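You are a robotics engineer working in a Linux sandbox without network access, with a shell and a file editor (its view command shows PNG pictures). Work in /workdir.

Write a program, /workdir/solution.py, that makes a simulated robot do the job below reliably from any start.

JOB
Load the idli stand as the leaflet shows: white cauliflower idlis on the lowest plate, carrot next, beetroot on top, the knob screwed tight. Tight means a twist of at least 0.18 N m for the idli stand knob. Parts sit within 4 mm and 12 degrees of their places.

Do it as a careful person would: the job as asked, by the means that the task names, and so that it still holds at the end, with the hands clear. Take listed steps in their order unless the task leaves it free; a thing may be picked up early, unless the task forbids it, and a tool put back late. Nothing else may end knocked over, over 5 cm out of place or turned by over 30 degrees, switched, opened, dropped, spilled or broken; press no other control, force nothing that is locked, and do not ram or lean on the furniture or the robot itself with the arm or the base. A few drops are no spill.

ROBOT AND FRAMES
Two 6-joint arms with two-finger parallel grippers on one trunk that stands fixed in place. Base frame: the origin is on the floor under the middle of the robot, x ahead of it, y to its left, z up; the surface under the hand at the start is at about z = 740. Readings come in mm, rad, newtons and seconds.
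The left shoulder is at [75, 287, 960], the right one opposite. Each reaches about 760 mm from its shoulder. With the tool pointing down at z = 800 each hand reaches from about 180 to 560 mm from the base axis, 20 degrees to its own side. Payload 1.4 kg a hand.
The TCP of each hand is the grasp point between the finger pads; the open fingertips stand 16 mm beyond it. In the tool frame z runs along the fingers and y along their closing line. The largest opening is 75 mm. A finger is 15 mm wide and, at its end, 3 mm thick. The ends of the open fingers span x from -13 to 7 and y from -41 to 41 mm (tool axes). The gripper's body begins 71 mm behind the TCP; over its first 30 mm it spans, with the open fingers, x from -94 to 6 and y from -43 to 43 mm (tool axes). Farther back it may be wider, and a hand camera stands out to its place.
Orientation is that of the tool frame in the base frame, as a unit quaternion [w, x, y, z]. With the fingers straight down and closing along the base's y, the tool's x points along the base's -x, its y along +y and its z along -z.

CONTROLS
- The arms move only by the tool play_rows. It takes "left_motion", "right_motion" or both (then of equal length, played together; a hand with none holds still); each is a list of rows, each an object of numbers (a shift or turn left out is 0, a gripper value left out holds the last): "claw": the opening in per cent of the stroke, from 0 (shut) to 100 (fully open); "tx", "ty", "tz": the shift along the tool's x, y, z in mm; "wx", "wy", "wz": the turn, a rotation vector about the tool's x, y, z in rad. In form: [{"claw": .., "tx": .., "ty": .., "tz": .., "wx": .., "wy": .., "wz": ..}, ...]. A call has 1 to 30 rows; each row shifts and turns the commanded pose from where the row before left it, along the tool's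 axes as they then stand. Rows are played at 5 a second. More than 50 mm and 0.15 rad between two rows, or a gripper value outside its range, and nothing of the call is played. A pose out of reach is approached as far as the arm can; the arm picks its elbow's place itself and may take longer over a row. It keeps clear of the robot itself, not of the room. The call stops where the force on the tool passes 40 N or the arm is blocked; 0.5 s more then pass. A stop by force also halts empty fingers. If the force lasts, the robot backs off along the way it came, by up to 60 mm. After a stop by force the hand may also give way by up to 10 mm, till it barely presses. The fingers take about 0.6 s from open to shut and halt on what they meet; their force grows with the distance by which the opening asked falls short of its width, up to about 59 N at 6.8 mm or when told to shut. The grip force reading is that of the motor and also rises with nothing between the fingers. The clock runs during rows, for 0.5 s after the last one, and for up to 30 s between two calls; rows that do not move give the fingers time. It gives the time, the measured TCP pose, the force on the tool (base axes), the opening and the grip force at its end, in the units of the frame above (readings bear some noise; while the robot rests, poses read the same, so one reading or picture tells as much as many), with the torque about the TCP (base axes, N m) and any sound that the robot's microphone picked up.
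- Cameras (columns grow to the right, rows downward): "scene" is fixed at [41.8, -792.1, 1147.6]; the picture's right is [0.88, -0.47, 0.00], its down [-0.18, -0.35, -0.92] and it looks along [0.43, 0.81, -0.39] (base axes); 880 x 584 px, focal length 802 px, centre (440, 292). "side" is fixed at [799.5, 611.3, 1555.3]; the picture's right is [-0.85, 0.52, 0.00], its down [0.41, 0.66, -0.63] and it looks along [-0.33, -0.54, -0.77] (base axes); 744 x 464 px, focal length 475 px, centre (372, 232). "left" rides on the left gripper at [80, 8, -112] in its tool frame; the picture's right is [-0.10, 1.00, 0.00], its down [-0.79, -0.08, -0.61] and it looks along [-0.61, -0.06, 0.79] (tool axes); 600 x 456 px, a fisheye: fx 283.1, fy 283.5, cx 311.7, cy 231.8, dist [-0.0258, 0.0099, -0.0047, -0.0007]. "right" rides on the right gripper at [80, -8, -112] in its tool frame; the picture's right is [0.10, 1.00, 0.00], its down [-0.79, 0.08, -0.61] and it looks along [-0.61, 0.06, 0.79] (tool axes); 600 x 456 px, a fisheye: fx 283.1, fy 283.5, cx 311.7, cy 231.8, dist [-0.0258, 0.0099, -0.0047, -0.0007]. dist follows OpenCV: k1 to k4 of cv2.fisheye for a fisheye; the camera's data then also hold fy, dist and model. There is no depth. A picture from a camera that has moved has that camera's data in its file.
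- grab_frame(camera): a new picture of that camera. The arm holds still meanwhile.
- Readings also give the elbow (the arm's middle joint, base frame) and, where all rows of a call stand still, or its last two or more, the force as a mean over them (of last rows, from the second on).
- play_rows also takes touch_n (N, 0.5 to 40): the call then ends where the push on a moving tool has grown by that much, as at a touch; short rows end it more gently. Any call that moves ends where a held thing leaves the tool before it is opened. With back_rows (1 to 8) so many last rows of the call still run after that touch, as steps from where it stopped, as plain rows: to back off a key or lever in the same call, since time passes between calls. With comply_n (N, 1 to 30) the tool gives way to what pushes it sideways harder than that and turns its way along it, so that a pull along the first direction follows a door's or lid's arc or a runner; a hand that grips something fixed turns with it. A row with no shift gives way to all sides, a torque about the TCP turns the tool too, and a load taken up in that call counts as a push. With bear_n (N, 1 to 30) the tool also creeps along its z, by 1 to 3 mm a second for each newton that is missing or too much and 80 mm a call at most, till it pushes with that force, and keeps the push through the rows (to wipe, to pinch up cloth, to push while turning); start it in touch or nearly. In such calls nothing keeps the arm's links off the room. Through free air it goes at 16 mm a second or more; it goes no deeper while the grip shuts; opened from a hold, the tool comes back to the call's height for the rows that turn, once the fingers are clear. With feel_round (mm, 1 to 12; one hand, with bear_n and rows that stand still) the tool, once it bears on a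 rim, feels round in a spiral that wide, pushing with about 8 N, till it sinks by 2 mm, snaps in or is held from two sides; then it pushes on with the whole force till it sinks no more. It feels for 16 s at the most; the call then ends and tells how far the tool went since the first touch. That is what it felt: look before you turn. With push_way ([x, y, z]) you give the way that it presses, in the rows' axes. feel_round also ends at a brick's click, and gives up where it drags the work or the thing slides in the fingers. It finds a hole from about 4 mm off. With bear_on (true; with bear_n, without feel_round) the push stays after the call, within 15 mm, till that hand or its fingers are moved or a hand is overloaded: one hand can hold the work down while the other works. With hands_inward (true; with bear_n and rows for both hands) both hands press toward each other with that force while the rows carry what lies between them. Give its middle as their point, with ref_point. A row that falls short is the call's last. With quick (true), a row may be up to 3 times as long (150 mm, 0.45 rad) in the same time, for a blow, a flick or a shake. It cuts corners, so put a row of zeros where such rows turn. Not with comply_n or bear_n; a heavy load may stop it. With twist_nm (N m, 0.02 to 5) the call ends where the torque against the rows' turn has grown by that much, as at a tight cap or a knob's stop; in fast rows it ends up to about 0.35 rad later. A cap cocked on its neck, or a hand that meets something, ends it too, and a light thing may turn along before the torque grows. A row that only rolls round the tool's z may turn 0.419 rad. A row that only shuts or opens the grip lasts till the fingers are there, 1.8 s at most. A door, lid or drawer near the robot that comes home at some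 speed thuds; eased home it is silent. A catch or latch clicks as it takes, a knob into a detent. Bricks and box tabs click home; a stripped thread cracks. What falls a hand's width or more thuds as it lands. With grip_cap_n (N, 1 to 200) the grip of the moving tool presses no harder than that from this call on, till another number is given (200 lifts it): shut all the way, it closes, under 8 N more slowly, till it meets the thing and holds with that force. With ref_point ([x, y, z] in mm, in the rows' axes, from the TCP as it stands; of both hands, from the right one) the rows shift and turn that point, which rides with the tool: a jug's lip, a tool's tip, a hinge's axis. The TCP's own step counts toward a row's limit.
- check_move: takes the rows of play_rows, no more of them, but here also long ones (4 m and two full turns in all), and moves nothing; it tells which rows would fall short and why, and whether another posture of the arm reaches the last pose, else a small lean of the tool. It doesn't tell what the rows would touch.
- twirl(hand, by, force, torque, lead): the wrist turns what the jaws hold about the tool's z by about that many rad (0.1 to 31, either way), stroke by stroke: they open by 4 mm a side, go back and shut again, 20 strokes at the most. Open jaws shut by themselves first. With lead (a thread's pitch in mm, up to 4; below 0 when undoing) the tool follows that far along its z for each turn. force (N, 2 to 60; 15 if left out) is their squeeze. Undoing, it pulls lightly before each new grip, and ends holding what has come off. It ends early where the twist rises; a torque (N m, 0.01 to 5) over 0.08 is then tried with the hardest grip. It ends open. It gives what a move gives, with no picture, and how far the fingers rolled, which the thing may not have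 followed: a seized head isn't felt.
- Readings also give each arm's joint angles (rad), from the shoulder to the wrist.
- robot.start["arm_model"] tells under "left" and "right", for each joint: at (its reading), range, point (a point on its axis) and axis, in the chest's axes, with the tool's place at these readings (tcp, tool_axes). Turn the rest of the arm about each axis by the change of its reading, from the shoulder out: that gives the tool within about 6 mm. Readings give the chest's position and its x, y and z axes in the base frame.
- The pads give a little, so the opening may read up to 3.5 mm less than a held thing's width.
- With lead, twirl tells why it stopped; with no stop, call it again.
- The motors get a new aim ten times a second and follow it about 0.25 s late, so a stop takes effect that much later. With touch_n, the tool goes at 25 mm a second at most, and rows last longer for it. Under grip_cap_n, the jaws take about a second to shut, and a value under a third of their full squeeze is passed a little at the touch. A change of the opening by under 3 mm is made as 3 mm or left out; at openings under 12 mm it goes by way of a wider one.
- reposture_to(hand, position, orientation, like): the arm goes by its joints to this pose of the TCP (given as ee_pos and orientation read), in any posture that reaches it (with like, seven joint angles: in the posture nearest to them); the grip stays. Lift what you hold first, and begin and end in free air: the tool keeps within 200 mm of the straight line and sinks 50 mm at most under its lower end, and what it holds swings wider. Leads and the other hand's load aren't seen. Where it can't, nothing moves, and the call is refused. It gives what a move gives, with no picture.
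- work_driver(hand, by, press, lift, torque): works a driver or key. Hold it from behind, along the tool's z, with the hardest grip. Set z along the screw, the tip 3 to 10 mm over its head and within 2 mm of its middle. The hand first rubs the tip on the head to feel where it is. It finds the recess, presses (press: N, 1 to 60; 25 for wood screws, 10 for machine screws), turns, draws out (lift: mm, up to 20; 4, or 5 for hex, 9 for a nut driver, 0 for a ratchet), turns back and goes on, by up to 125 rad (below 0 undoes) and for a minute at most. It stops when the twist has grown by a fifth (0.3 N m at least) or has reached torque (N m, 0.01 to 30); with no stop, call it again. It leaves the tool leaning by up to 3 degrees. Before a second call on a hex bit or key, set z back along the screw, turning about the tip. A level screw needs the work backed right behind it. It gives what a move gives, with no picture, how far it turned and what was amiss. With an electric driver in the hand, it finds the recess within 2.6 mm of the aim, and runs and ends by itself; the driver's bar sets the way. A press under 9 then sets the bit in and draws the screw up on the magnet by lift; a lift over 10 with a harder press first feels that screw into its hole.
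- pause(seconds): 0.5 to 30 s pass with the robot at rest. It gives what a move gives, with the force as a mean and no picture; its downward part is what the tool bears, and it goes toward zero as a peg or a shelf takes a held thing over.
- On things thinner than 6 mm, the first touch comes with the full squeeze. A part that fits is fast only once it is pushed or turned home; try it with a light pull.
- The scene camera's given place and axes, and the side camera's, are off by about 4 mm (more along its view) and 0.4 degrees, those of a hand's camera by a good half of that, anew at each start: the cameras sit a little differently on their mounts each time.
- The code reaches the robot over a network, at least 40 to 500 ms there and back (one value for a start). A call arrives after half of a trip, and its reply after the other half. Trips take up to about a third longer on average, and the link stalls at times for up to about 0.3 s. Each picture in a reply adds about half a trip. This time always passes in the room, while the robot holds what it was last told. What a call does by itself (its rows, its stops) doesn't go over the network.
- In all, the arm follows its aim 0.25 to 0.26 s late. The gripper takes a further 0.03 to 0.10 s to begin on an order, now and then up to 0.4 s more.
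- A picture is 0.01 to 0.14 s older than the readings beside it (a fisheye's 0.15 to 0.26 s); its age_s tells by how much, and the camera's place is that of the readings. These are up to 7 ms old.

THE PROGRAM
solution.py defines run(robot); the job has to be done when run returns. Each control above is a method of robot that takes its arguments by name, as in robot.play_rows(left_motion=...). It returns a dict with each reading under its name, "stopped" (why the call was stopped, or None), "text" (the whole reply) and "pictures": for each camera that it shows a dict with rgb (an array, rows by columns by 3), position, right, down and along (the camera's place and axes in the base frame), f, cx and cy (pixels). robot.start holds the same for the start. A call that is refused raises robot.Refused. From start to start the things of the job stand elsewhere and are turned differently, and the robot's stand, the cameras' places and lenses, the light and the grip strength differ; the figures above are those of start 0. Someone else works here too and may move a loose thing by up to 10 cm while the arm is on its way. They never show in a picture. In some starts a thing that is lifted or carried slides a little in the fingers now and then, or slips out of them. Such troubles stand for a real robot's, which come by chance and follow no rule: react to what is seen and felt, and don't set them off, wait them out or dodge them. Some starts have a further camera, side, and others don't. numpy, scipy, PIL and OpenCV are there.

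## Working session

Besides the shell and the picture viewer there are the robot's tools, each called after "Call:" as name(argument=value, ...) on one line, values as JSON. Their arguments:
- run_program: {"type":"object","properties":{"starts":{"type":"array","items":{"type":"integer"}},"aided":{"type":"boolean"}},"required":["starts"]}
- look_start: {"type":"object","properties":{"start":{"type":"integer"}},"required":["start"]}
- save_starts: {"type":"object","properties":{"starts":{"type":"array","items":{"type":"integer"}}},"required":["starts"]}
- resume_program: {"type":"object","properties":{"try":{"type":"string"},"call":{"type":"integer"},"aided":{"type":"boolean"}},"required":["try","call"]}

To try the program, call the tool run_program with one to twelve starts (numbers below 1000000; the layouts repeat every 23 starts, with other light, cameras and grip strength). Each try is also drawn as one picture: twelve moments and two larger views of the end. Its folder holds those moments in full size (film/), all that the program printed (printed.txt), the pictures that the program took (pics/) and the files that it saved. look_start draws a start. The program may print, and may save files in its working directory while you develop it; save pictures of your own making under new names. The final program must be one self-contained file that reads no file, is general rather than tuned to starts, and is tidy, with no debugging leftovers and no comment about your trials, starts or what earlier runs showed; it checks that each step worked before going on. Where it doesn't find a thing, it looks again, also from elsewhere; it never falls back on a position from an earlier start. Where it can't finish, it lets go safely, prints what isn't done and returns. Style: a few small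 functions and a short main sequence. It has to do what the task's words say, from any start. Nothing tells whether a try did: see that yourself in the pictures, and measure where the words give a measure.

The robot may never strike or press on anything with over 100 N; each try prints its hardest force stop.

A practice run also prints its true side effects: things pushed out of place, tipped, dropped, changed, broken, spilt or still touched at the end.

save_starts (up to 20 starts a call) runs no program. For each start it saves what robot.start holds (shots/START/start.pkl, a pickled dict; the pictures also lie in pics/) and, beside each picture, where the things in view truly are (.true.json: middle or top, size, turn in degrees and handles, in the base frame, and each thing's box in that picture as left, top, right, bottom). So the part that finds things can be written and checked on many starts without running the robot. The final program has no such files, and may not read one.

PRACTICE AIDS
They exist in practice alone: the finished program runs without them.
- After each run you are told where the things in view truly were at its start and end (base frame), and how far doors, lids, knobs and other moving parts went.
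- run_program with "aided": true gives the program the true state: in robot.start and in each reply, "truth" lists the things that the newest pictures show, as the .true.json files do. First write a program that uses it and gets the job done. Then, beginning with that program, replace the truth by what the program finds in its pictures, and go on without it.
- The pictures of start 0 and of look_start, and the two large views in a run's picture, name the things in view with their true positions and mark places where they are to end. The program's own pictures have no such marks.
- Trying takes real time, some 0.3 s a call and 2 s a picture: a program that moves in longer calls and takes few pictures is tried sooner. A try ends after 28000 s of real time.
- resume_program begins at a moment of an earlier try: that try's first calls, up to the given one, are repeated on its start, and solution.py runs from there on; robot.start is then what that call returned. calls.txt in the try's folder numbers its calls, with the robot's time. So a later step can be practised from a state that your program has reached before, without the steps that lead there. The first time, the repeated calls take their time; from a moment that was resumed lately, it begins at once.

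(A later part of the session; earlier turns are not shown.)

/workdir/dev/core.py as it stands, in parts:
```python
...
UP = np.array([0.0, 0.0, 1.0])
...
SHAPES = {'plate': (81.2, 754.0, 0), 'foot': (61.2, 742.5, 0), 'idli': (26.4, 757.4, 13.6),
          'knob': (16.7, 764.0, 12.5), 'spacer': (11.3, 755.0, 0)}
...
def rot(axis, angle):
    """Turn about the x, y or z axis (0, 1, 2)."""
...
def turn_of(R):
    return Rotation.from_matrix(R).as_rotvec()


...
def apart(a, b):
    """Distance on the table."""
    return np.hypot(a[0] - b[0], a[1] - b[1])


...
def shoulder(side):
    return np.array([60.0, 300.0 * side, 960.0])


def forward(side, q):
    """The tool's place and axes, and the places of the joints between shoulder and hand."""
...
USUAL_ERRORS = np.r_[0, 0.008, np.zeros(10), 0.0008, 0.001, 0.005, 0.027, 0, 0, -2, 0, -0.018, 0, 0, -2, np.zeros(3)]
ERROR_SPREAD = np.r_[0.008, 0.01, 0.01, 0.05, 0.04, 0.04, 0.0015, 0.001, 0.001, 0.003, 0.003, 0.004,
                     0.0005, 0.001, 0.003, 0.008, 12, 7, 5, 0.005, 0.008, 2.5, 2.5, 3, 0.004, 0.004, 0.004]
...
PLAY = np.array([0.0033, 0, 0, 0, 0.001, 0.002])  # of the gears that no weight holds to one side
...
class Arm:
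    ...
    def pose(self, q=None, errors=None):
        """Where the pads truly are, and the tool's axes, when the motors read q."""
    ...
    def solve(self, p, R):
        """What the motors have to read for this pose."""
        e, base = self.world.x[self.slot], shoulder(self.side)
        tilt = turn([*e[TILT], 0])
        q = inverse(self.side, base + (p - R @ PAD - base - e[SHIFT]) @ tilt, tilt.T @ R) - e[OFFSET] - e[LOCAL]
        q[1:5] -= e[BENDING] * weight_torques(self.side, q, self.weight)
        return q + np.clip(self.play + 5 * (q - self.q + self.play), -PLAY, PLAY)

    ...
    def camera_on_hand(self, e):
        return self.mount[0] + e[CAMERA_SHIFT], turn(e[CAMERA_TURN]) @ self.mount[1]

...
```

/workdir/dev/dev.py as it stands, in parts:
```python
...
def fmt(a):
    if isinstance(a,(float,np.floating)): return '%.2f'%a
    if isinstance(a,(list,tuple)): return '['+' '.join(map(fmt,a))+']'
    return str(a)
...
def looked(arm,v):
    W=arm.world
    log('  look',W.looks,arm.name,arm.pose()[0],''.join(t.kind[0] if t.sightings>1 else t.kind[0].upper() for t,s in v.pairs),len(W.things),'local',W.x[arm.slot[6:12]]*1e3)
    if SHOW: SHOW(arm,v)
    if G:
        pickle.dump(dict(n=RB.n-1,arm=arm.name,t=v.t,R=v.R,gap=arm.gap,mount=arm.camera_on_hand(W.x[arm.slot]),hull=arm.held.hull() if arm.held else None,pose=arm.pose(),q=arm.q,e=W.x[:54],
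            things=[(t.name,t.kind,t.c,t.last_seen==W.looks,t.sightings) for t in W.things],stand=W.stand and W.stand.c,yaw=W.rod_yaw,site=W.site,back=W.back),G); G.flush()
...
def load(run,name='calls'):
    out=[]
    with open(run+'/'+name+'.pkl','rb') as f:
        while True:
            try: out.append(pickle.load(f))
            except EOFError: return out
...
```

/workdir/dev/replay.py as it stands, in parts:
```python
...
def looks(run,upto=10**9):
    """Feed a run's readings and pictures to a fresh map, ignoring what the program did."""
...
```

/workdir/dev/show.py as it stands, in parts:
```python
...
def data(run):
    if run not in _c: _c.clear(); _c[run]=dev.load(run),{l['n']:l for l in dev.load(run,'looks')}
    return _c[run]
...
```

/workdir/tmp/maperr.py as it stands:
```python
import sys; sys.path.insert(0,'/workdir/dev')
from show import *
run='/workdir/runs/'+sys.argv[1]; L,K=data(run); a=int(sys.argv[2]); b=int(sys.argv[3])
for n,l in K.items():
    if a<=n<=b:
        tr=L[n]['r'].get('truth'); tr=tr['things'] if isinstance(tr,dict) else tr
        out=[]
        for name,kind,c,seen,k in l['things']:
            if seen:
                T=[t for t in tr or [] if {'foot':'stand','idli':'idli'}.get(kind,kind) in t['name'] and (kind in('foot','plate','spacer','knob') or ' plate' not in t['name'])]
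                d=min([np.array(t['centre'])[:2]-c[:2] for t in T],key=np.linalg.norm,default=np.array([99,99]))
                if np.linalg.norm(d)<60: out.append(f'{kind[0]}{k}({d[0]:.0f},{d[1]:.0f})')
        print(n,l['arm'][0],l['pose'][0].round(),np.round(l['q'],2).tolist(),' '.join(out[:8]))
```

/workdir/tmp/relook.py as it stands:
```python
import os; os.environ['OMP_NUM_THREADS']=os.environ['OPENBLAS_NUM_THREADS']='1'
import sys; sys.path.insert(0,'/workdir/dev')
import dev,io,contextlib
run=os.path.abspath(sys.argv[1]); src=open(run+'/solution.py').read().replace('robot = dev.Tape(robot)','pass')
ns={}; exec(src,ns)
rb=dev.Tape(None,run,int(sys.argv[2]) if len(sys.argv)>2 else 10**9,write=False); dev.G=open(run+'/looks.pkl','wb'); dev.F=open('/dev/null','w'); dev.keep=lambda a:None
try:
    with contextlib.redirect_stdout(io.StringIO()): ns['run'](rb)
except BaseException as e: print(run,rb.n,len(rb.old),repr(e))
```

```bash
cd /workdir && python3 - <<'E'
s=open('dev/dev.py').read()
s=s.replace("q=arm.q,e=W.x[:54],","q=arm.q,e=W.x[:54],play=arm.play,weight=arm.weight,hand=arm.mount,raw=[(s.name,s.kind,(s.c-s.t)@s.R,s.R.T@s.cov@s.R,s.quality,s.seen) for s in getattr(v,'raw',[])],")
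open('dev/dev.py','w').write(s)
s=open('tmp/relook.py').read()
s=s.replace("ns={};","src=src.replace('        return found\\n\\n    def locate','        self.raw=found\\n        for s in found: s.t,s.R=self.t,self.R\\n        return found\\n\\n    def locate')\nns={};")
open('tmp/relook.py','w').write(s)
E
(for i in 1 2 3 4 6 5; do python3 tmp/relook.py runs/013_start$i; done) & (for i in 7 9 10 11 0 8; do python3 tmp/relook.py runs/013_start$i; done); wait; python3 tmp/maperr.py 013_start1 0 130 | cut -c1-170
```

```text
/workdir/runs/013_start1 352 352 Trouble('a pose is out of reach')
1 l [350. 189. 950.] [0.33, 0.3, 1.53, 1.28, 1.58, 0.33] p1(-13,4) f1(-8,7) i0(-0,11) i1(3,1) i1(0,2) s1(-3,-2) i1(-0,11)
3 r [ 265. -469.  948.] [-0.58, 0.11, 1.79, 1.25, 1.57, -0.58] f2(6,-1) i2(2,-3) i2(2,-2) s2(4,-1) s1(5,-1)
6 l [375. 301. 969.] [0.0, 0.14, 1.64, 1.1, 1.57, -0.04] p2(11,1) f3(8,-2) i3(4,-2) s3(6,-1) s2(6,-3) p1(12,-2) p1(15,-0)
8 l [402. 250. 952.] [-0.14, 0.35, 1.58, 1.23, 1.24, 1.2] p3(11,1) f4(8,-2) p2(11,-2) s1(10,-3)
10 l [350. 119. 965.] [0.35, 0.24, 1.61, 1.22, 1.37, 1.44] p4(10,1) f5(8,-1) i1(6,-3) i4(6,-1) s4(7,-1) s3(7,-1) s2(9,-2) i1(6,-3)
12 l [354.  42. 972.] [0.75, 0.4, 1.29, 1.16, 1.69, 0.53] p5(7,0) f6(7,-0) i2(7,-1) i3(7,-0) i5(7,-1) s5(7,-1) s4(7,-0) p3(8,0)
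14 l [470. 111. 970.] [0.47, 0.39, 1.36, 0.85, 1.67, 0.17] f7(7,-0) i3(8,-1) i4(7,-0) i6(7,-1) s6(7,-1) s5(7,-0) p4(8,0) s4(8,0)
16 l [490. 332. 930.] [-0.07, 0.39, 1.5, 0.79, 1.56, -0.09] f8(7,-0) p5(8,0) p3(8,0) s5(8,0)
18 l [330. 338. 886.] [0.23, 0.15, 2.08, 0.95, 1.91, -1.17] p6(8,-1) p4(8,-1) s6(8,-1)
20 l [299. 379. 889.] [-0.63, 0.26, 1.95, 1.1, 1.36, 0.71] p6(8,-0) p7(8,-1) p5(8,-1)
24 r [ 377. -296.  969.] [0.01, 0.23, 1.55, 1.23, 1.56, -0.04] f9(5,-0) i4(6,-1) i5(6,-1) i7(5,-1) s7(5,-1) s6(5,0) s7(6,1) i3(6,-1)
26 r [ 400. -251.  950.] [-0.13, 0.44, 1.47, 1.38, 1.23, 1.2] i5(6,-1) i6(6,-1) i8(5,-1) s7(5,-0) s8(6,0) i3(6,-1) i4(6,-1) i2(5,-1)
28 r [ 347. -118.  963.] [0.32, 0.33, 1.52, 1.36, 1.35, 1.4] f10(5,-1) i7(6,-1) i9(5,-1) s8(5,-1) s8(5,-0) s9(6,0) i5(6,-2)
30 r [349. -43. 971.] [0.7, 0.48, 1.2, 1.32, 1.66, 0.46] p7(5,-0) f11(5,-1) i6(6,-1) i8(6,-1) i10(5,-1) s9(6,-1) s9(5,-0) p8(6,-0)
32 r [ 470. -112.  966.] [0.43, 0.52, 1.21, 1.02, 1.63, 0.1] p8(5,-0) f12(5,-1) i7(6,-2) s10(5,-1) p9(6,-0) s11(6,-0) i4(6,-1) i5(6,-2)
34 r [ 490. -331.  929.] [-0.07, 0.52, 1.33, 0.98, 1.54, -0.11] f13(5,-1) i8(6,-1) i9(6,-1) i11(5,-1) s11(5,-1) s12(6,-0) i7(6,-2) i6(6,-2)
36 r [ 331. -339.  889.] [0.2, 0.26, 1.96, 1.09, 1.89, -1.22] i7(6,-1) i6(6,-1) i5(6,-1) i6(6,-2)
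38 r [ 300. -379.  890.] [-0.58, 0.34, 1.85, 1.23, 1.32, 0.74] i9(6,-1) i10(6,-1) i12(5,-1) i5(6,-1) i8(6,-1) i8(6,-1) i7(6,-1) i6(6,-1)
41 r [364. -17. 807.] [0.73, 0.91, 1.16, 1.12, 1.56, -0.03] p9(5,-0) i10(6,-1) i13(5,-1) s10(5,-1) s12(5,-0)
46 r [369. -17. 803.] [0.72, 0.92, 1.16, 1.1, 1.55, -0.03] p10(5,-0) i11(6,-1) i14(5,-1) s11(5,-1)
49 r [367. -19. 802.] [0.62, 0.8, 1.38, 1.01, 1.56, 1.11] f14(5,-1) s12(5,-1) s13(6,0) i9(6,-1)
53 r [369. -17. 805.] [0.62, 0.8, 1.36, 1.01, 1.55, 1.1] f15(5,-1) i11(6,-1) s14(6,0) i10(6,-1)
55 r [ 352. -188.  806.] [0.26, 0.5, 1.88, 0.82, 1.56, 0.73] f16(5,-1) i15(5,-1) s13(5,-0)
61 r [ 351. -188.  800.] [0.26, 0.5, 1.9, 0.78, 1.56, 0.73] f17(5,-1) i12(6,-1) i16(5,-1) s14(5,-0) s3(5,-1)
64 r [482.  59. 933.] [0.69, 0.79, 0.94, 0.84, 1.54, -0.06] p11(5,0) f18(5,-1) p10(5,0) s15(6,0)
69 r [482.  57. 924.] [0.68, 0.8, 0.95, 0.83, 1.55, -0.06] p12(5,0) f19(5,-1) s15(5,-0) p11(5,0) s16(6,0)
74 l [485.  56. 937.] [0.42, 0.61, 1.17, 0.97, 1.02, -1.1] f20(5,-1) i13(6,-1) i17(5,-1) s16(5,-0) s17(6,0) i6(6,-1) s4(5,-1)
79 l [489.  58. 931.] [0.41, 0.61, 1.18, 0.95, 1.02, -1.1] i18(5,-1) s18(6,0) i7(5,-1) s5(5,-1)
81 l [313. -26. 919.] [0.79, 0.45, 1.46, 1.06, 0.96, -1.49] i12(6,-1) i14(6,-1) i19(5,-1) i11(6,-1) i9(6,-1) s6(5,-1)
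89 l [318. -28. 933.] [0.78, 0.44, 1.42, 1.09, 0.97, -1.49] i13(6,-1) i15(6,-1) i20(5,-1) i12(6,-1) i10(6,-1) s7(5,-1) f3(5,0)
92 l [297. 136. 805.] [0.26, 0.43, 2.14, 0.66, 1.19, 1.08] s17(5,0) s19(5,1) f4(5,0)
96 l [298. 137. 806.] [0.26, 0.45, 2.11, 0.69, 1.19, 1.06] s18(5,0) s20(5,1) f5(5,0)
98 l [318. -29. 943.] [0.66, 0.49, 1.42, 1.13, 1.14, 1.51] i14(6,-1) i16(6,-1) i21(5,-1) i8(5,-1) i13(6,-1) i11(6,-1) i8(6,-1) i7(5,-1)
100 l [318. -29. 927.] [0.67, 0.5, 1.47, 1.08, 1.14, 1.51] i15(6,-1) i17(6,-1) i22(5,-1) i9(5,-1) i14(6,-1) i12(6,-1) i9(6,-1) i8(6,-1)
108 l [318. -30. 936.] [0.66, 0.5, 1.44, 1.11, 1.14, 1.51] i16(6,-1) i18(6,-1) i23(5,-1) i10(5,-1) i15(6,-1) i13(6,-1) i10(6,-1) i9(6,-1)
111 l [366. 265. 818.] [-0.18, 0.58, 1.84, 0.92, 1.27, 0.8] p13(5,0) p12(5,1) s21(5,1)
114 l [365. 263. 818.] [-0.27, 0.22, 2.38, 0.42, 1.16, 1.64] p14(5,1) p13(5,1) p7(5,0)
118 l [369. 263. 822.] [-0.27, 0.21, 2.37, 0.42, 1.15, 1.63] p14(5,1)
120 l [322. -30. 958.] [0.67, 0.34, 1.58, 0.99, 1.16, 1.79] i17(6,-1) i19(6,-1) i11(5,-1) i16(6,-1) i14(6,-1) i11(6,-1) i11(6,-1)
122 l [319. -28. 942.] [0.67, 0.35, 1.63, 0.95, 1.16, 1.79] i18(6,-1) i20(6,-1) s19(5,0) i12(5,-1) i17(6,-1) i15(6,-1) i12(6,-1) i10(6,-1)
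```

```bash
cd /workdir && cat > tmp/ba.py <<'E'
import sys; sys.path.insert(0,'/workdir/dev')
from show import *
from scipy.optimize import least_squares
def truths(L,n):
    tr=L[n]['r'].get('truth'); return (tr['things'] if isinstance(tr,dict) else tr) or []
KEY={'foot':'foot','plate':'plate','spacer':'spacer','white':'cauli','carrot':'carrot','beetroot':'beet','knob':'knob'}
def gather(run):
    L,K=data(run); out={'left':[],'right':[]}
    for n,l in K.items():
        out[l['arm']].append(dict(l,T=[(t['name'],np.array(t['centre'])) for t in truths(L,n)]))
    return out
class A(Arm):
    def __init__(s,side): s.side=side
def cam(a,l,e):
    a.q,a.play,a.weight,a.mount=l['q'],l['play'],l['weight'],l['hand']
    (p,R),(t,S)=a.pose(errors=e),a.camera_on_hand(e); return p+R@t,R@S
def assoc(a,looks,e,gate):
    for l in looks:
        t,R=cam(a,l,e); l['obs']=[]
        for name,kind,c,cov,qual,seen in l['raw']:
            w=t+R@c; T=[x for nm,x in l['T'] if KEY[name] in nm and apart(x,w)<gate and x[2]<775]
            if T and abs(w[2]-SHAPES[kind][1])<20: x=min(T,key=lambda x:apart(x,w)); l['obs'].append((c,np.linalg.cholesky(np.linalg.inv(cov+0.3**2*np.eye(3))).T,np.r_[x[:2],SHAPES[kind][1]],kind))
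def fit(a,looks,e):
    free=np.r_[0:6,12:27]
    def res(x):
        e=np.zeros(27); e[free]=x; r=[(x-USUAL_ERRORS[free])/ERROR_SPREAD[free]/3]
        for l in looks:
            if l['obs']:
                t,R=cam(a,l,e); r+=[W@((x-t)@R-c)/len(l['obs'])**.5 for c,W,x,k in l['obs']]
        return np.concatenate(r)
    s=least_squares(res,e[free],loss='soft_l1',x_scale=ERROR_SPREAD[free],max_nfev=12); e=np.zeros(27); e[free]=s.x; return e
if __name__=='__main__':
  for i in sys.argv[1:]:
    G=gather('/workdir/runs/013_start'+i)
    for name,side in(('left',1),('right',-1)):
        a=A(side); looks=G[name][:70]; e=USUAL_ERRORS.copy()
        first=[l for l in looks[:9]]
        for gate in (36,20): assoc(a,first,e,gate); e=fit(a,first,e)
        assoc(a,looks,e,20); e=fit(a,looks,e)
        print(i,name,'off',e[:6]*1e3,'bend',e[12:16]*1e3,'shift',e[16:19],'tilt',e[19:21]*1e3,'cam',e[21:24],e[24:]*1e3)
        bad=[];all_=[]
        for l in looks:
            if l['obs']:
                t,R=cam(a,l,e); d=[]
                for c,W,x,k in l['obs']:
                    v=R@c; g=t+v*(x[2]-t[2])/v[2]; d.append((x-g)[:2])
                d=np.median(d,0); all_.append(np.linalg.norm(d))
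                if all_[-1]>2.5: bad.append((l['n'],d,len(l['obs'])))
        print('     median %.1f 90%% %.1f'%(np.median(all_),np.percentile(all_,90)),dev.fmt(bad))
E
(python3 tmp/ba.py 0 1 2 3 4 5 > tmp/o1.txt 2>&1 &  python3 tmp/ba.py 6 7 8 9 10 11 > tmp/o2.txt 2>&1; wait); cat tmp/o1.txt tmp/o2.txt | cut -c1-260
```

```text
0 left off [-0.2 20.7  5.6 53.8 13.4 -5.6] bend [ 0.8 -0.9 10.7  5.1] shift [13.  -1.9 -4.6] tilt [ -2.6 -27.5] cam [-0.6 -0.8 -3.5] [-3.4 -6.1  0.3]
     median 1.1 90% 2.1 [[49 [0.5 2.6] 2] [388 [ 3.3 -1. ] 1]]
0 right off [  3.2  17.5  17.2  19.6 -17.7  50.6] bend [ 0.6 -0.2  9.8 17.4] shift [ 9.7 -7.2 -0.6] tilt [  1.5 -25. ] cam [-1.2  2.2 -0.7] [ 0.8 -1.7 -0.2]
     median 0.8 90% 1.5 []
1 left off [-14.6  10.9 -10.7 105.8 -22.7  18.6] bend [2.1 0.3 7.6 3.5] shift [17.8 -2.3 -9.8] tilt [  3.4 -27.1] cam [-4.2 -0.8 -3.9] [-8.   5.4  0. ]
     median 1.8 90% 5.3 [[8 [2.6 0.2] 3] [10 [-2.7  1.2] 7] [16 [0.4 3.3] 3] [18 [2.2 3.3] 3] [89 [0.2 3.5] 6] [92 [5.2 1.5] 2] [114 [ 1.3 -2.7] 3] [118 [-3.2 -3.1] 1] [240 [-1.7 -4.3] 2] [243 [-3.9 -5.1] 2] [246 [-4.6 -4.8] 2] [249 [-4.6 -5.1] 2] [255 [-1.7 -
1 right off [  1.2   3.7   0.  -32.7   9.5  48.1] bend [ 0.9 -1.1  6.8 -6.6] shift [-9.7 -1.8 -4.6] tilt [  0.6 -13.2] cam [-0.8 -0.9 -3.2] [-2.8  2.   0.8]
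     median 1.0 90% 1.9 [[306 [-0.8 -2.6] 3] [315 [-3.5 -1.4] 2]]
2 left off [  3.7  13.3  -2.6  -0.    8.2 -37.1] bend [0.4 1.  6.3 8.7] shift [ 0.1 -2.7 -4.6] tilt [  4.3 -25.2] cam [ 2.9  1.  -7.1] [ 1.8 -1.4  0.1]
     median 1.0 90% 2.3 [[12 [ 2.1 -3.1] 14] [327 [-2.3 -2. ] 11] [366 [-1.5  2.4] 11] [378 [3.2 0.5] 3]]
2 right off [  8.5  18.2  -6.4 -13.9  30.8  35.2] bend [ 0.3  1.6 12.4 -6.8] shift [-3.1  0.4 -0.9] tilt [  1.5 -19.5] cam [-0.4  1.1 -2.3] [-1.8 -2.8  0. ]
     median 0.9 90% 1.9 [[56 [ 2.9 -2. ] 2]]
3 left off [ -8.6  26.9  -1.  -54.2 -26.8 -17.6] bend [ 0.4 -0.3 15.  -0.9] shift [-13.3   0.7   1.2] tilt [  1.4 -26.3] cam [-2.1  2.2  0.1] [ -2.5 -11.   -0.5]
     median 0.8 90% 1.9 [[277 [-0.   2.7] 1]]
3 right off [ -6.6  11.5  -7.   24.4 -21.6  17.1] bend [ 0.7 -0.6  3.8  3.1] shift [ 3.3 -2.6 -7.1] tilt [  2.2 -14.8] cam [-6.4  1.7 -3.7] [ 1.  -5.3 -0.3]
     median 0.8 90% 1.4 [[112 [-2.6  1.3] 2] [121 [ 2.8 -1.1] 5]]
4 left off [ -6.4  16.2  -9.   32.8 -25.7  40.2] bend [ 0.2  0.3  6.4 14.6] shift [ 6.5  3.1 -3.4] tilt [  4.4 -14.8] cam [-4.3  2.   0.9] [-1.3  0.1 -1.1]
     median 1.1 90% 2.5 [[1 [ 2.8 -0.5] 11] [18 [ 4.  -0.5] 3] [94 [-0.4  2.5] 7] [113 [-0.5  2.5] 8] [116 [ 2.  -1.8] 8] [164 [-1.2  2.2] 13] [373 [-2.5  0.5] 3] [401 [ 0.6 -2.5] 9]]
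4 right off [  7.6  -1.3   6.5 -30.6  36.7 -14.4] bend [ 0.7 -0.2  7.8 17. ] shift [-6.3  2.2 -3.2] tilt [  5.4 -12.9] cam [-0.4  1.  -3.3] [ 2.9  2.1 -0.4]
     median 0.8 90% 1.6 []
5 left off [  8.5  15.3 -17.5  29.6  46.9   4.9] bend [0.7 1.7 8.5 6.3] shift [ 4.1 -4.  -3.2] tilt [  1.6 -19.2] cam [ 0.4 -1.  -1. ] [ 0.1 -1.5  0.3]
     median 1.2 90% 1.9 [[8 [2.6 0.8] 2] [75 [-2.3 -1.8] 1]]
5 right off [ -0.6   4.3  11.    8.3  10.  -22.4] bend [ 0.9 -0.7  5.6  3.6] shift [ 3.7  2.9 -5.9] tilt [  1.  -20.6] cam [-5.1 -0.3 -1.3] [ 3.4 -0.3 -0. ]
     median 0.9 90% 1.8 []
6 left off [ -8.4  18.4  -5.4  58.4 -38.8  35.3] bend [1.1 1.4 6.5 5.2] shift [13.1  3.  -7.3] tilt [  6.2 -33.3] cam [ 0.4 -0.4 -0.7] [-5.4 -1.4 -0.2]
     median 1.2 90% 2.5 [[49 [1.  2.7] 6] [58 [-2.5  2.9] 4] [66 [-2.5 -2.6] 3] [75 [3.1 1.7] 10]]
6 right off [ -5.1   0.3  -6.3 -63.7 -13.8  31.2] bend [0.6 2.6 1.3 9.9] shift [-14.4  -1.5  -1.6] tilt [-5.9 -8.7] cam [-3.4 -1.6 -2.4] [ 2.6 -3.6  0.9]
     median 0.9 90% 1.5 [[36 [2.7 0.1] 2] [140 [-2.  -1.7] 2] [303 [ 1.6 -3.2] 1]]
7 left off [ -2.9   6.5  -3.1 -19.5 -26.2 106.4] bend [0.5 0.3 8.  5. ] shift [-6.2  6.7 -4.5] tilt [  5.9 -17.7] cam [-1.2  2.7 -1.5] [-6.1 -8.5 -1.6]
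     median 1.0 90% 1.8 [[381 [0.  2.6] 4] [385 [1.6 2. ] 4]]
7 right off [ 6.3  5.   1.9  8.8 24.9  3.8] bend [ 0.8 -0.   5.6 12.9] shift [ 2.4  1.4 -4.8] tilt [  3.1 -14.5] cam [-1.6 -0.8 -2.1] [-3.2  3.2  0.3]
     median 0.9 90% 1.8 [[109 [1.1 2.7] 2]]
8 left off [  2.9  14.8   1.4  -7.4  15.8 -43.8] bend [ 0.4 -0.8 16.5  7.7] shift [-3.  -3.4  0.8] tilt [  1.1 -17.7] cam [-1.6  2.9  0.4] [-0.6 -2.5 -0.5]
     median 0.8 90% 1.5 []
8 right off [ 5.   2.7  6.9 -7.9 15.9 57.6] bend [0.7 0.8 4.2 1. ] shift [ 1.6 -1.8 -2.8] tilt [  1.8 -10.8] cam [-0.2  0.9 -4.7] [-4.9 -3.   0.2]
     median 0.8 90% 1.6 [[82 [-2.4  1.6] 2] [196 [-3.1 -0.7] 1] [208 [2.  2.2] 1]]
9 left off [  1.6  11.2 -13.6   9.7   7.   75.3] bend [0.2 1.  5.5 0.4] shift [ 0.9  2.5 -1.9] tilt [ 0.9 -7.9] cam [-0.5  0.8  1. ] [ 2.2 -5.7 -0.9]
     median 1.0 90% 2.1 [[82 [0.8 2.9] 1] [275 [0.3 3.4] 1]]
9 right off [  1.2   5.1  13.   69.4 -15.   84.4] bend [ 1.2 -1.4  9.   8.8] shift [18.4 -5.7 -6.7] tilt [ -2.4 -21.7] cam [ 0.9  0.9 -1.5] [-6.1 -6.   0.4]
     median 1.0 90% 2.8 [[93 [-0.6  2.7] 3] [104 [ 0.2 -3.1] 3] [110 [-3.   1.8] 3] [379 [-5.6  1.5] 2] [384 [-3.7  1.2] 2] [396 [2.5 1.4] 3]]
10 left off [  2.1  20.6 -16.9  48.2 -11.9  27.2] bend [0.1 1.5 6.4 9.4] shift [ 9.7  4.8 -1.9] tilt [ -2.8 -14.2] cam [ 4.2  4.  -6. ] [ 3.3 -3.8 -1.3]
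     median 1.0 90% 2.4 [[80 [0.4 2.9] 7] [88 [ 0.9 -3.3] 3] [116 [-0.6  2.5] 12] [274 [-3.5  0.9] 5]]
10 right off [ -1.4 -14.3  13.4  84.1   5.1  40.8] bend [ 2.4 -0.1 14.1 31.6] shift [22.8 -1.7 -3.4] tilt [  1.1 -10.9] cam [-3.2 -1.  -1.1] [ 3.6 -3.1  0.8]
     median 0.9 90% 2.5 [[160 [-4.7 -0.4] 6] [167 [-4.4  0.9] 5] [181 [-2.2  1.5] 4] [316 [-4.4  2.8] 1] [481 [-2.7  0.3] 2]]
11 left off [ -6.1  10.9   9.1  15.7 -26.  -67.3] bend [ 0.2 -0.3  6.3 27. ] shift [ 8.5 -1.  -1.8] tilt [  3.3 -12.2] cam [ 0.5 -0.3 -1.3] [ 0.6 -7.1  0.7]
     median 1.1 90% 2.4 [[128 [ 4.1 -2.2] 5] [136 [ 0.9 -4.2] 3]]
11 right off [ -1.6   8.2   9.8 -60.2 -13.7   4. ] bend [ 0.4 -0.1 14.1 28.2] shift [-10.8  -3.4   3.3] tilt [ -0.5 -10.4] cam [-0.   0.4 -1.8] [ 3.1 -1.3 -0.1]
     median 0.8 90% 1.6 [[147 [-2.3 -1.1] 5]]
```

```bash
cd /workdir && cat > tmp/ba2.py <<'E'
import sys; sys.path.insert(0,'/workdir/tmp')
from ba import *
import pickle
out={}
for i in sys.argv[2:]:
    G=gather('/workdir/runs/013_start'+i)
    for name,side in(('left',1),('right',-1)):
        a=A(side); looks=G[name][:110]; e=USUAL_ERRORS.copy()
        for gate in (36,20): assoc(a,looks[:9],e,gate); e=fit(a,looks[:9],e)
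        assoc(a,looks,e,20); e=fit(a,looks,e)
        out[i,side]=(e,[{k:l[k] for k in('n','q','play','weight','hand','obs')} for l in looks if l['obs']])
pickle.dump(out,open(sys.argv[1],'wb'))
E
(python3 tmp/ba2.py tmp/ba_a.pkl 0 1 2 3 4 5 &  python3 tmp/ba2.py tmp/ba_b.pkl 6 7 8 9 10 11; wait)
cat > tmp/ba3.py <<'E'
import sys; sys.path.insert(0,'/workdir/tmp')
from ba import *
import pickle
D={**pickle.load(open('/workdir/tmp/ba_a.pkl','rb')),**pickle.load(open('/workdir/tmp/ba_b.pkl','rb'))}
def frames(side,q):
    R0=rot(2,-side*q[0]); _,R,J=forward(side,q); F=[(shoulder(side),np.eye(3)),(J[0],R0)]
    for k,p in enumerate(np.cumsum(q[1:4])): F.append((J[k+1] ,R0@rot(1,p)))
    F.append((J[3],R0@rot(1,q[1:4].sum())@rot(0,-side*(q[4]-np.pi/2)))); F.append((J[3],R))
    axes=[(shoulder(side),-side*UP),(J[0],R0[:,1]),(J[1],R0[:,1]),(J[2],R0[:,1]),(J[3],-side*F[4][1][:,0]),(J[3],-side*R[:,2])]
    return F,axes
def twists(side,l,e,t):
    q=l['q']+e[:6]; F,axes=frames(side,q); C={}
    def rt(o,w): return np.r_[np.cross(w,t-o),w]
    for k,(o,R) in enumerate(F[:6]):
        for j in range(3):
            C[f'shift{k}{"xyz"[j]}']=np.r_[R[:,j],0,0,0]*5
            C[f'turn{k}{"xyz"[j]}']=rt(o,R[:,j])*0.01
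    for k,(o,w) in enumerate(axes):
        C[f'scale{k}']=rt(o,w)*q[k]*0.02; C[f'play{k}']=rt(o,w)*(l['play'][k]/PLAY[k] if PLAY[k] else 0)*0.002
        for m in(1,2,3): C[f'sin{m}_{k}']=rt(o,w)*np.sin(m*q[k])*0.01; C[f'cos{m}_{k}']=rt(o,w)*np.cos(m*q[k])*0.01
        C[f'load{k}']=rt(o,w)*l['weight']*0.002
    return C
S={}
for (i,side),(e,looks) in D.items():
    a=A(side); free=np.r_[0:6,12:27]; rows=[];rs=[];ws=[]
    for l in looks:
        t,R=cam(a,l,e); sw=[]
        for k in free:
            d=np.zeros(27); d[k]=ERROR_SPREAD[k]/100; u,Q=cam(a,l,e+d); sw.append(np.r_[u-t,turn_of(Q@R.T)]*100)
        C=twists(side,l,e,t); sw=np.array(sw+list(C.values())).T; names=list(C)
        for c,W,x,k in l['obs']:
            n=len(l['obs'])**.5; r=W@((x-t)@R-c); J=W@R.T@(-sw[:3]-np.cross(sw[3:].T,x-t).T); w=1/np.sqrt(1+r@r/25)/n
            rows.append(J*w); rs.append(r*w)
    S[i,side]=(np.vstack(rows),np.concatenate(rs),(e-USUAL_ERRORS)[free]/ERROR_SPREAD[free],e)
pickle.dump((S,names),open('/workdir/tmp/ba_lin.pkl','wb'))
E
python3 tmp/ba3.py
cat > tmp/ba4.py <<'E'
import pickle,numpy as np
np.set_printoptions(precision=1,suppress=True,linewidth=220)
S,names=pickle.load(open('/workdir/tmp/ba_lin.pkl','rb'))
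def cost(sel):
    out=[];X=[]
    for J,r,x0,e in S.values():
        J=J[:,list(range(21))+[21+k for k in sel]]; p=np.r_[x0,np.zeros(len(sel))]
        x=-np.linalg.solve(J.T@J+np.eye(len(p))*.5,J.T@r+p*.5); out.append(np.sum((r+J@x)**2)+.5*np.sum((p+x)**2)); X.append(x+p)
    return np.array(out),np.array(X)
sel=[];print(cost(sel)[0].sum(),cost(sel)[0])
for it in range(8):
    c=[cost(sel+[k])[0].sum() for k in range(len(names))]; o=np.argsort(c); sel.append(o[0]); print([(names[k],int(c[k])) for k in o[:6]])
c,X=cost(sel); print(c)
print('off3',X[:,3]*50); print('off4',X[:,4]*40)
for k,j in enumerate(sel): print(names[j],X[:,21+k])
for k,n in zip(range(10,15),['sx','sy','sz','tx','ty']): print(n,X[:,k])
E
python3 tmp/ba4.py
```

```text
6999.432270680931 [262.2 177.3 377.  285.7 518.5 219.8 224.8 289.1 438.  396.5 190.8 213.5 269.  203.5 465.5 524.9 144.1 228.8 278.1 353.7 280.8 359.5 147.6 150.8]
[('play0', 6122), ('play4', 6838), ('load4', 6886), ('load0', 6889), ('shift2z', 6893), ('scale0', 6895)]
[('play5', 5940), ('shift2z', 6019), ('sin1_5', 6019), ('shift4z', 6020), ('load4', 6030), ('scale5', 6031)]
[('shift4z', 5835), ('shift2z', 5841), ('load4', 5850), ('load0', 5851), ('shift4x', 5860), ('shift5x', 5860)]
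[('load4', 5732), ('shift2z', 5733), ('load0', 5740), ('shift5x', 5758), ('shift4x', 5758), ('cos3_3', 5758)]
[('shift2z', 5630), ('sin1_5', 5652), ('cos3_3', 5656), ('shift4x', 5657), ('shift5x', 5657), ('scale5', 5659)]
[('sin1_5', 5552), ('scale5', 5560), ('sin3_1', 5561), ('cos3_3', 5563), ('turn3x', 5563), ('turn4z', 5567)]
[('scale0', 5488), ('cos3_3', 5489), ('sin3_1', 5493), ('play4', 5495), ('turn4z', 5495), ('sin1_0', 5496)]
[('shift4x', 5423), ('shift5x', 5423), ('cos3_3', 5429), ('play4', 5432), ('sin3_1', 5433), ('turn4z', 5433)]
[184.5 137.8 245.6 234.  431.6 158.6 165.7 255.8 361.1 315.4 134.9 163.3 204.9 168.  368.6 391.2 126.1 184.7 171.3 266.6 202.6 314.7 108.2 128.7]
off3 [ 49.8  19.5 116.3 -33.3  -7.8 -13.  -56.1  25.5  35.3 -31.4  27.7   7.3  59.3 -63.3 -21.8   8.4  -8.4 -10.2   7.9  67.   47.6  83.5  15.7 -61.3]
off4 [ 14.3 -17.3 -21.3   9.6   9.2  31.1 -27.6 -21.1 -24.4  37.8  47.2   9.8 -37.5 -12.1 -24.5  25.1  16.8  16.3   8.  -14.5 -10.9   5.2 -23.7 -13.2]
play0 [0.6 0.4 0.3 0.5 0.5 0.7 0.6 0.3 0.4 0.5 0.6 0.5 0.6 0.5 0.5 0.6 0.3 0.5 0.8 0.7 0.3 0.2 0.6 0.7]
play5 [0.2 0.5 0.5 0.7 0.6 0.7 0.6 0.5 0.3 0.3 0.1 0.6 0.4 1.  0.4 0.5 0.2 0.4 0.6 0.4 0.3 0.7 0.3 0.3]
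shift4z [-1.  -0.4 -0.4 -1.  -0.4 -0.7 -1.4 -0.1 -0.4 -0.4 -0.  -0.7 -0.2  0.2 -0.7 -1.1 -0.5 -0.8 -0.3 -0.9 -1.1 -0.8 -0.9 -0.5]
load4 [-0.1 -0.4 -0.3  1.  -0.3  0.9 -0.4 -0.4 -0.1  0.5  0.1 -0.3  0.  -0.7 -1.1 -0.2  0.4 -0.2 -0.1 -0.6 -0.5 -0.1 -0.1  0.8]
shift2z [-0.1  0.1 -0.9  0.1  0.2  0.1  0.   0.1  0.2 -0.1 -0.   0.2 -0.1 -0.  -0.1  0.1  0.1  0.2  0.1 -0.1  0.  -0.4  0.6 -0.1]
sin1_5 [-0.  -0.1 -0.7  0.1 -0.2 -0.   0.   0.   0.1  0.  -0.1 -0.   0.   0.   0.1  0.   0.   0.   0.   0.1  0.1 -0.1  0.2  0.1]
scale0 [ 0.1  0.1  0.3 -0.1  0.1  0.1 -0.2  0.1  0.1 -0.   0.2 -0.   0.2  0.1 -0.   0.1  0.1  0.   0.1  0.1  0.1  0.  -0.1 -0.1]
shift4x [-0.   0.2  1.3  0.2  0.1  0.1 -0.   0.1  0.1  0.2 -0.  -0.1  0.3  0.4  0.1 -0.   0.1  0.2  0.   0.3  0.5 -0.1  0.  -0.1]
sx [ 1.2  0.8  2.1 -0.8  0.  -0.1 -1.2  0.4  0.7 -0.5  0.5  0.2  1.3 -1.1 -0.5  0.2 -0.2  0.1  0.1  1.6  0.9  1.9  0.7 -1. ]
sy [-0.4 -1.  -0.6 -0.3 -0.4  0.1  0.1 -0.4  0.4  0.3 -0.6  0.4  0.3 -0.1  1.   0.2 -0.5 -0.3  0.3 -0.9  0.6 -0.2 -0.  -0.5]
sz [-1.  -0.1 -1.2 -0.7 -0.2 -0.6 -0.1 -1.  -0.9 -0.1 -0.2 -1.  -1.2  0.6 -0.6 -1.  -0.  -0.3 -0.1 -0.9 -0.7 -0.5 -0.7  0.6]
tx [-0.4  0.2  1.   0.   0.2  0.2  0.7  0.4  0.9  1.1  0.1  0.3  1.4 -1.2  1.1  0.8  0.2  0.6 -0.  -0.1 -0.3  0.1  0.4 -0. ]
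ty [-1.2 -0.9  0.3  0.7 -1.  -0.1 -0.8  0.6  0.5  0.5 -0.1 -0.4 -1.7  1.  -0.2  0.2  0.   0.8  1.1 -0.4  0.7  0.6  0.6  0.8]
```

```bash
cd /workdir && cat >> tmp/ba4.py <<'E'
print()
import sys
S0=dict(S)
for key in (('1',1),('10',-1),('9',-1),('7',1),('7',-1),('4',1)):
    S={key:S0[key]}; sel=[names.index('play0')]; print(key,cost(sel)[0],len(S0[key][1])//3)
    for it in range(3):
        c=[cost(sel+[k])[0].sum() for k in range(len(names))]; o=np.argsort(c); sel.append(o[0]); print('  ',[(names[k],int(c[k])) for k in o[:6]],cost(sel)[1][0,21:])
E
python3 tmp/ba4.py | tail -25; for i in 0 1 2 3 5 6 7 8 9 10; do echo -n "$i: "; grep -E "^ *[0-9]+ +lower 898" runs/013_start$i/log.txt | awk '{gsub(/[\[\]]/," "); printf "%s:%s ",$1,$6}'; echo; done
```

```text
('1', 1) [373.8] 171
   [('sin3_4', 331), ('cos2_4', 334), ('shift2y', 334), ('shift1y', 334), ('shift4y', 334), ('shift3y', 334)] [ 0.3 -0.8]
   [('shift4x', 289), ('shift5x', 289), ('shift2z', 293), ('shift2y', 301), ('shift3y', 301), ('shift1y', 301)] [ 0.3 -0.9  1.3]
   [('turn3x', 258), ('sin1_5', 259), ('scale5', 260), ('sin3_5', 266), ('shift2z', 269), ('turn4z', 269)] [ 0.3 -0.9  1.4 -1. ]
('10', -1) [357.4] 217
   [('shift2z', 335), ('sin3_3', 341), ('sin2_3', 342), ('cos1_3', 343), ('sin3_2', 346), ('cos2_2', 346)] [ 0.1 -0.4]
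   [('sin3_3', 324), ('play5', 327), ('cos1_3', 327), ('sin2_3', 327), ('cos1_0', 327), ('sin3_2', 328)] [ 0.2 -0.4  0.4]
   [('play5', 315), ('sin3_2', 317), ('cos2_2', 317), ('sin1_2', 317), ('cos1_0', 318), ('load3', 318)] [ 0.2 -0.4  0.4  0.6]
('9', -1) [299.] 191
   [('shift4z', 291), ('load4', 291), ('load0', 292), ('cos3_3', 293), ('sin2_3', 293), ('sin3_5', 293)] [ 0.7 -0.7]
   [('load4', 278), ('load0', 278), ('cos3_3', 282), ('sin1_3', 282), ('sin3_2', 283), ('cos2_2', 283)] [ 0.7 -1.  -0.6]
   [('sin3_2', 268), ('cos2_2', 269), ('cos3_3', 270), ('sin1_2', 271), ('sin1_3', 272), ('play5', 273)] [ 0.7 -1.4 -0.6  0.1]
('7', 1) [407.3] 435
   [('play5', 387), ('sin2_5', 393), ('sin1_5', 395), ('play4', 395), ('turn2x', 398), ('scale5', 399)] [0.5 0.5]
   [('play4', 377), ('turn3z', 379), ('sin2_5', 379), ('turn2x', 380), ('cos3_2', 381), ('turn3x', 381)] [ 0.5  0.5 -0.2]
   [('sin2_5', 369), ('turn3z', 370), ('turn2x', 370), ('cos3_2', 371), ('sin1_5', 371), ('turn3x', 371)] [ 0.5  0.4 -0.2  0.1]
('7', -1) [441.9] 436
   [('play5', 419), ('shift4z', 426), ('scale0', 432), ('cos3_0', 432), ('sin2_3', 432), ('cos2_0', 433)] [0.6 0.6]
   [('shift4z', 403), ('sin2_3', 411), ('turn2x', 412), ('load0', 412), ('cos3_3', 412), ('sin1_2', 413)] [ 0.6  0.6 -1. ]
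   [('load0', 396), ('sin1_0', 396), ('scale0', 396), ('turn2x', 397), ('load4', 397), ('sin2_0', 398)] [ 0.6  0.6 -1.   0.2]
('4', 1) [388.6] 427
   [('play5', 377), ('sin1_0', 377), ('scale0', 378), ('sin2_0', 378), ('load2', 379), ('load3', 380)] [0.4 0.4]
   [('load2', 368), ('load3', 369), ('sin1_0', 369), ('scale0', 369), ('load1', 370), ('sin2_0', 371)] [ 0.4  0.4 -0.3]
   [('sin1_0', 360), ('scale0', 360), ('sin2_0', 361), ('cos3_1', 362), ('turn1x', 364), ('cos3_5', 364)] [ 0.4  0.3 -0.3  0.2]
0: 137:-0.3 163:-0.4 252:-0.6 276:-0.5 359:-0.2 383:-0.6 478:0.6 502:6.7 
1: 103:-2. 126:-1.3 230:-1.3 262:-0.6 
2: 107:-0.8 135:3.4 178:2.9 212:2.2 251:3.7 289:2.6 330:2.6 372:2. 416:-2.4 
3: 138:-2.1 165:-0.9 269:0.6 307:0.5 409:1.3 438:2.3 537:1. 
5: 111:-1.7 134:-0.5 221:0.9 244:-0.6 330:0.1 353:-0.6 435:-0.9 475:11.9 483:6.3 
6: 94:-1. 117:0. 232:-0.1 256:-0.8 
7: 141:-1.5 166:4.5 195:0.2 
8: 104:-0.9 149:0.1 244:-0.8 268:-2.7 357:-0.7 384:-1. 478:-1. 496:6. 
9: 132:-2. 153:0.4 267:-1. 293:0.6 391:-2.2 414:-1.1 494:-0.2 515:6.6 
10: 111:0.5 134:-1.5 251:0.7 277:-0.1 413:0.4 440:-1.5 471:1.5 584:-0.5 
```

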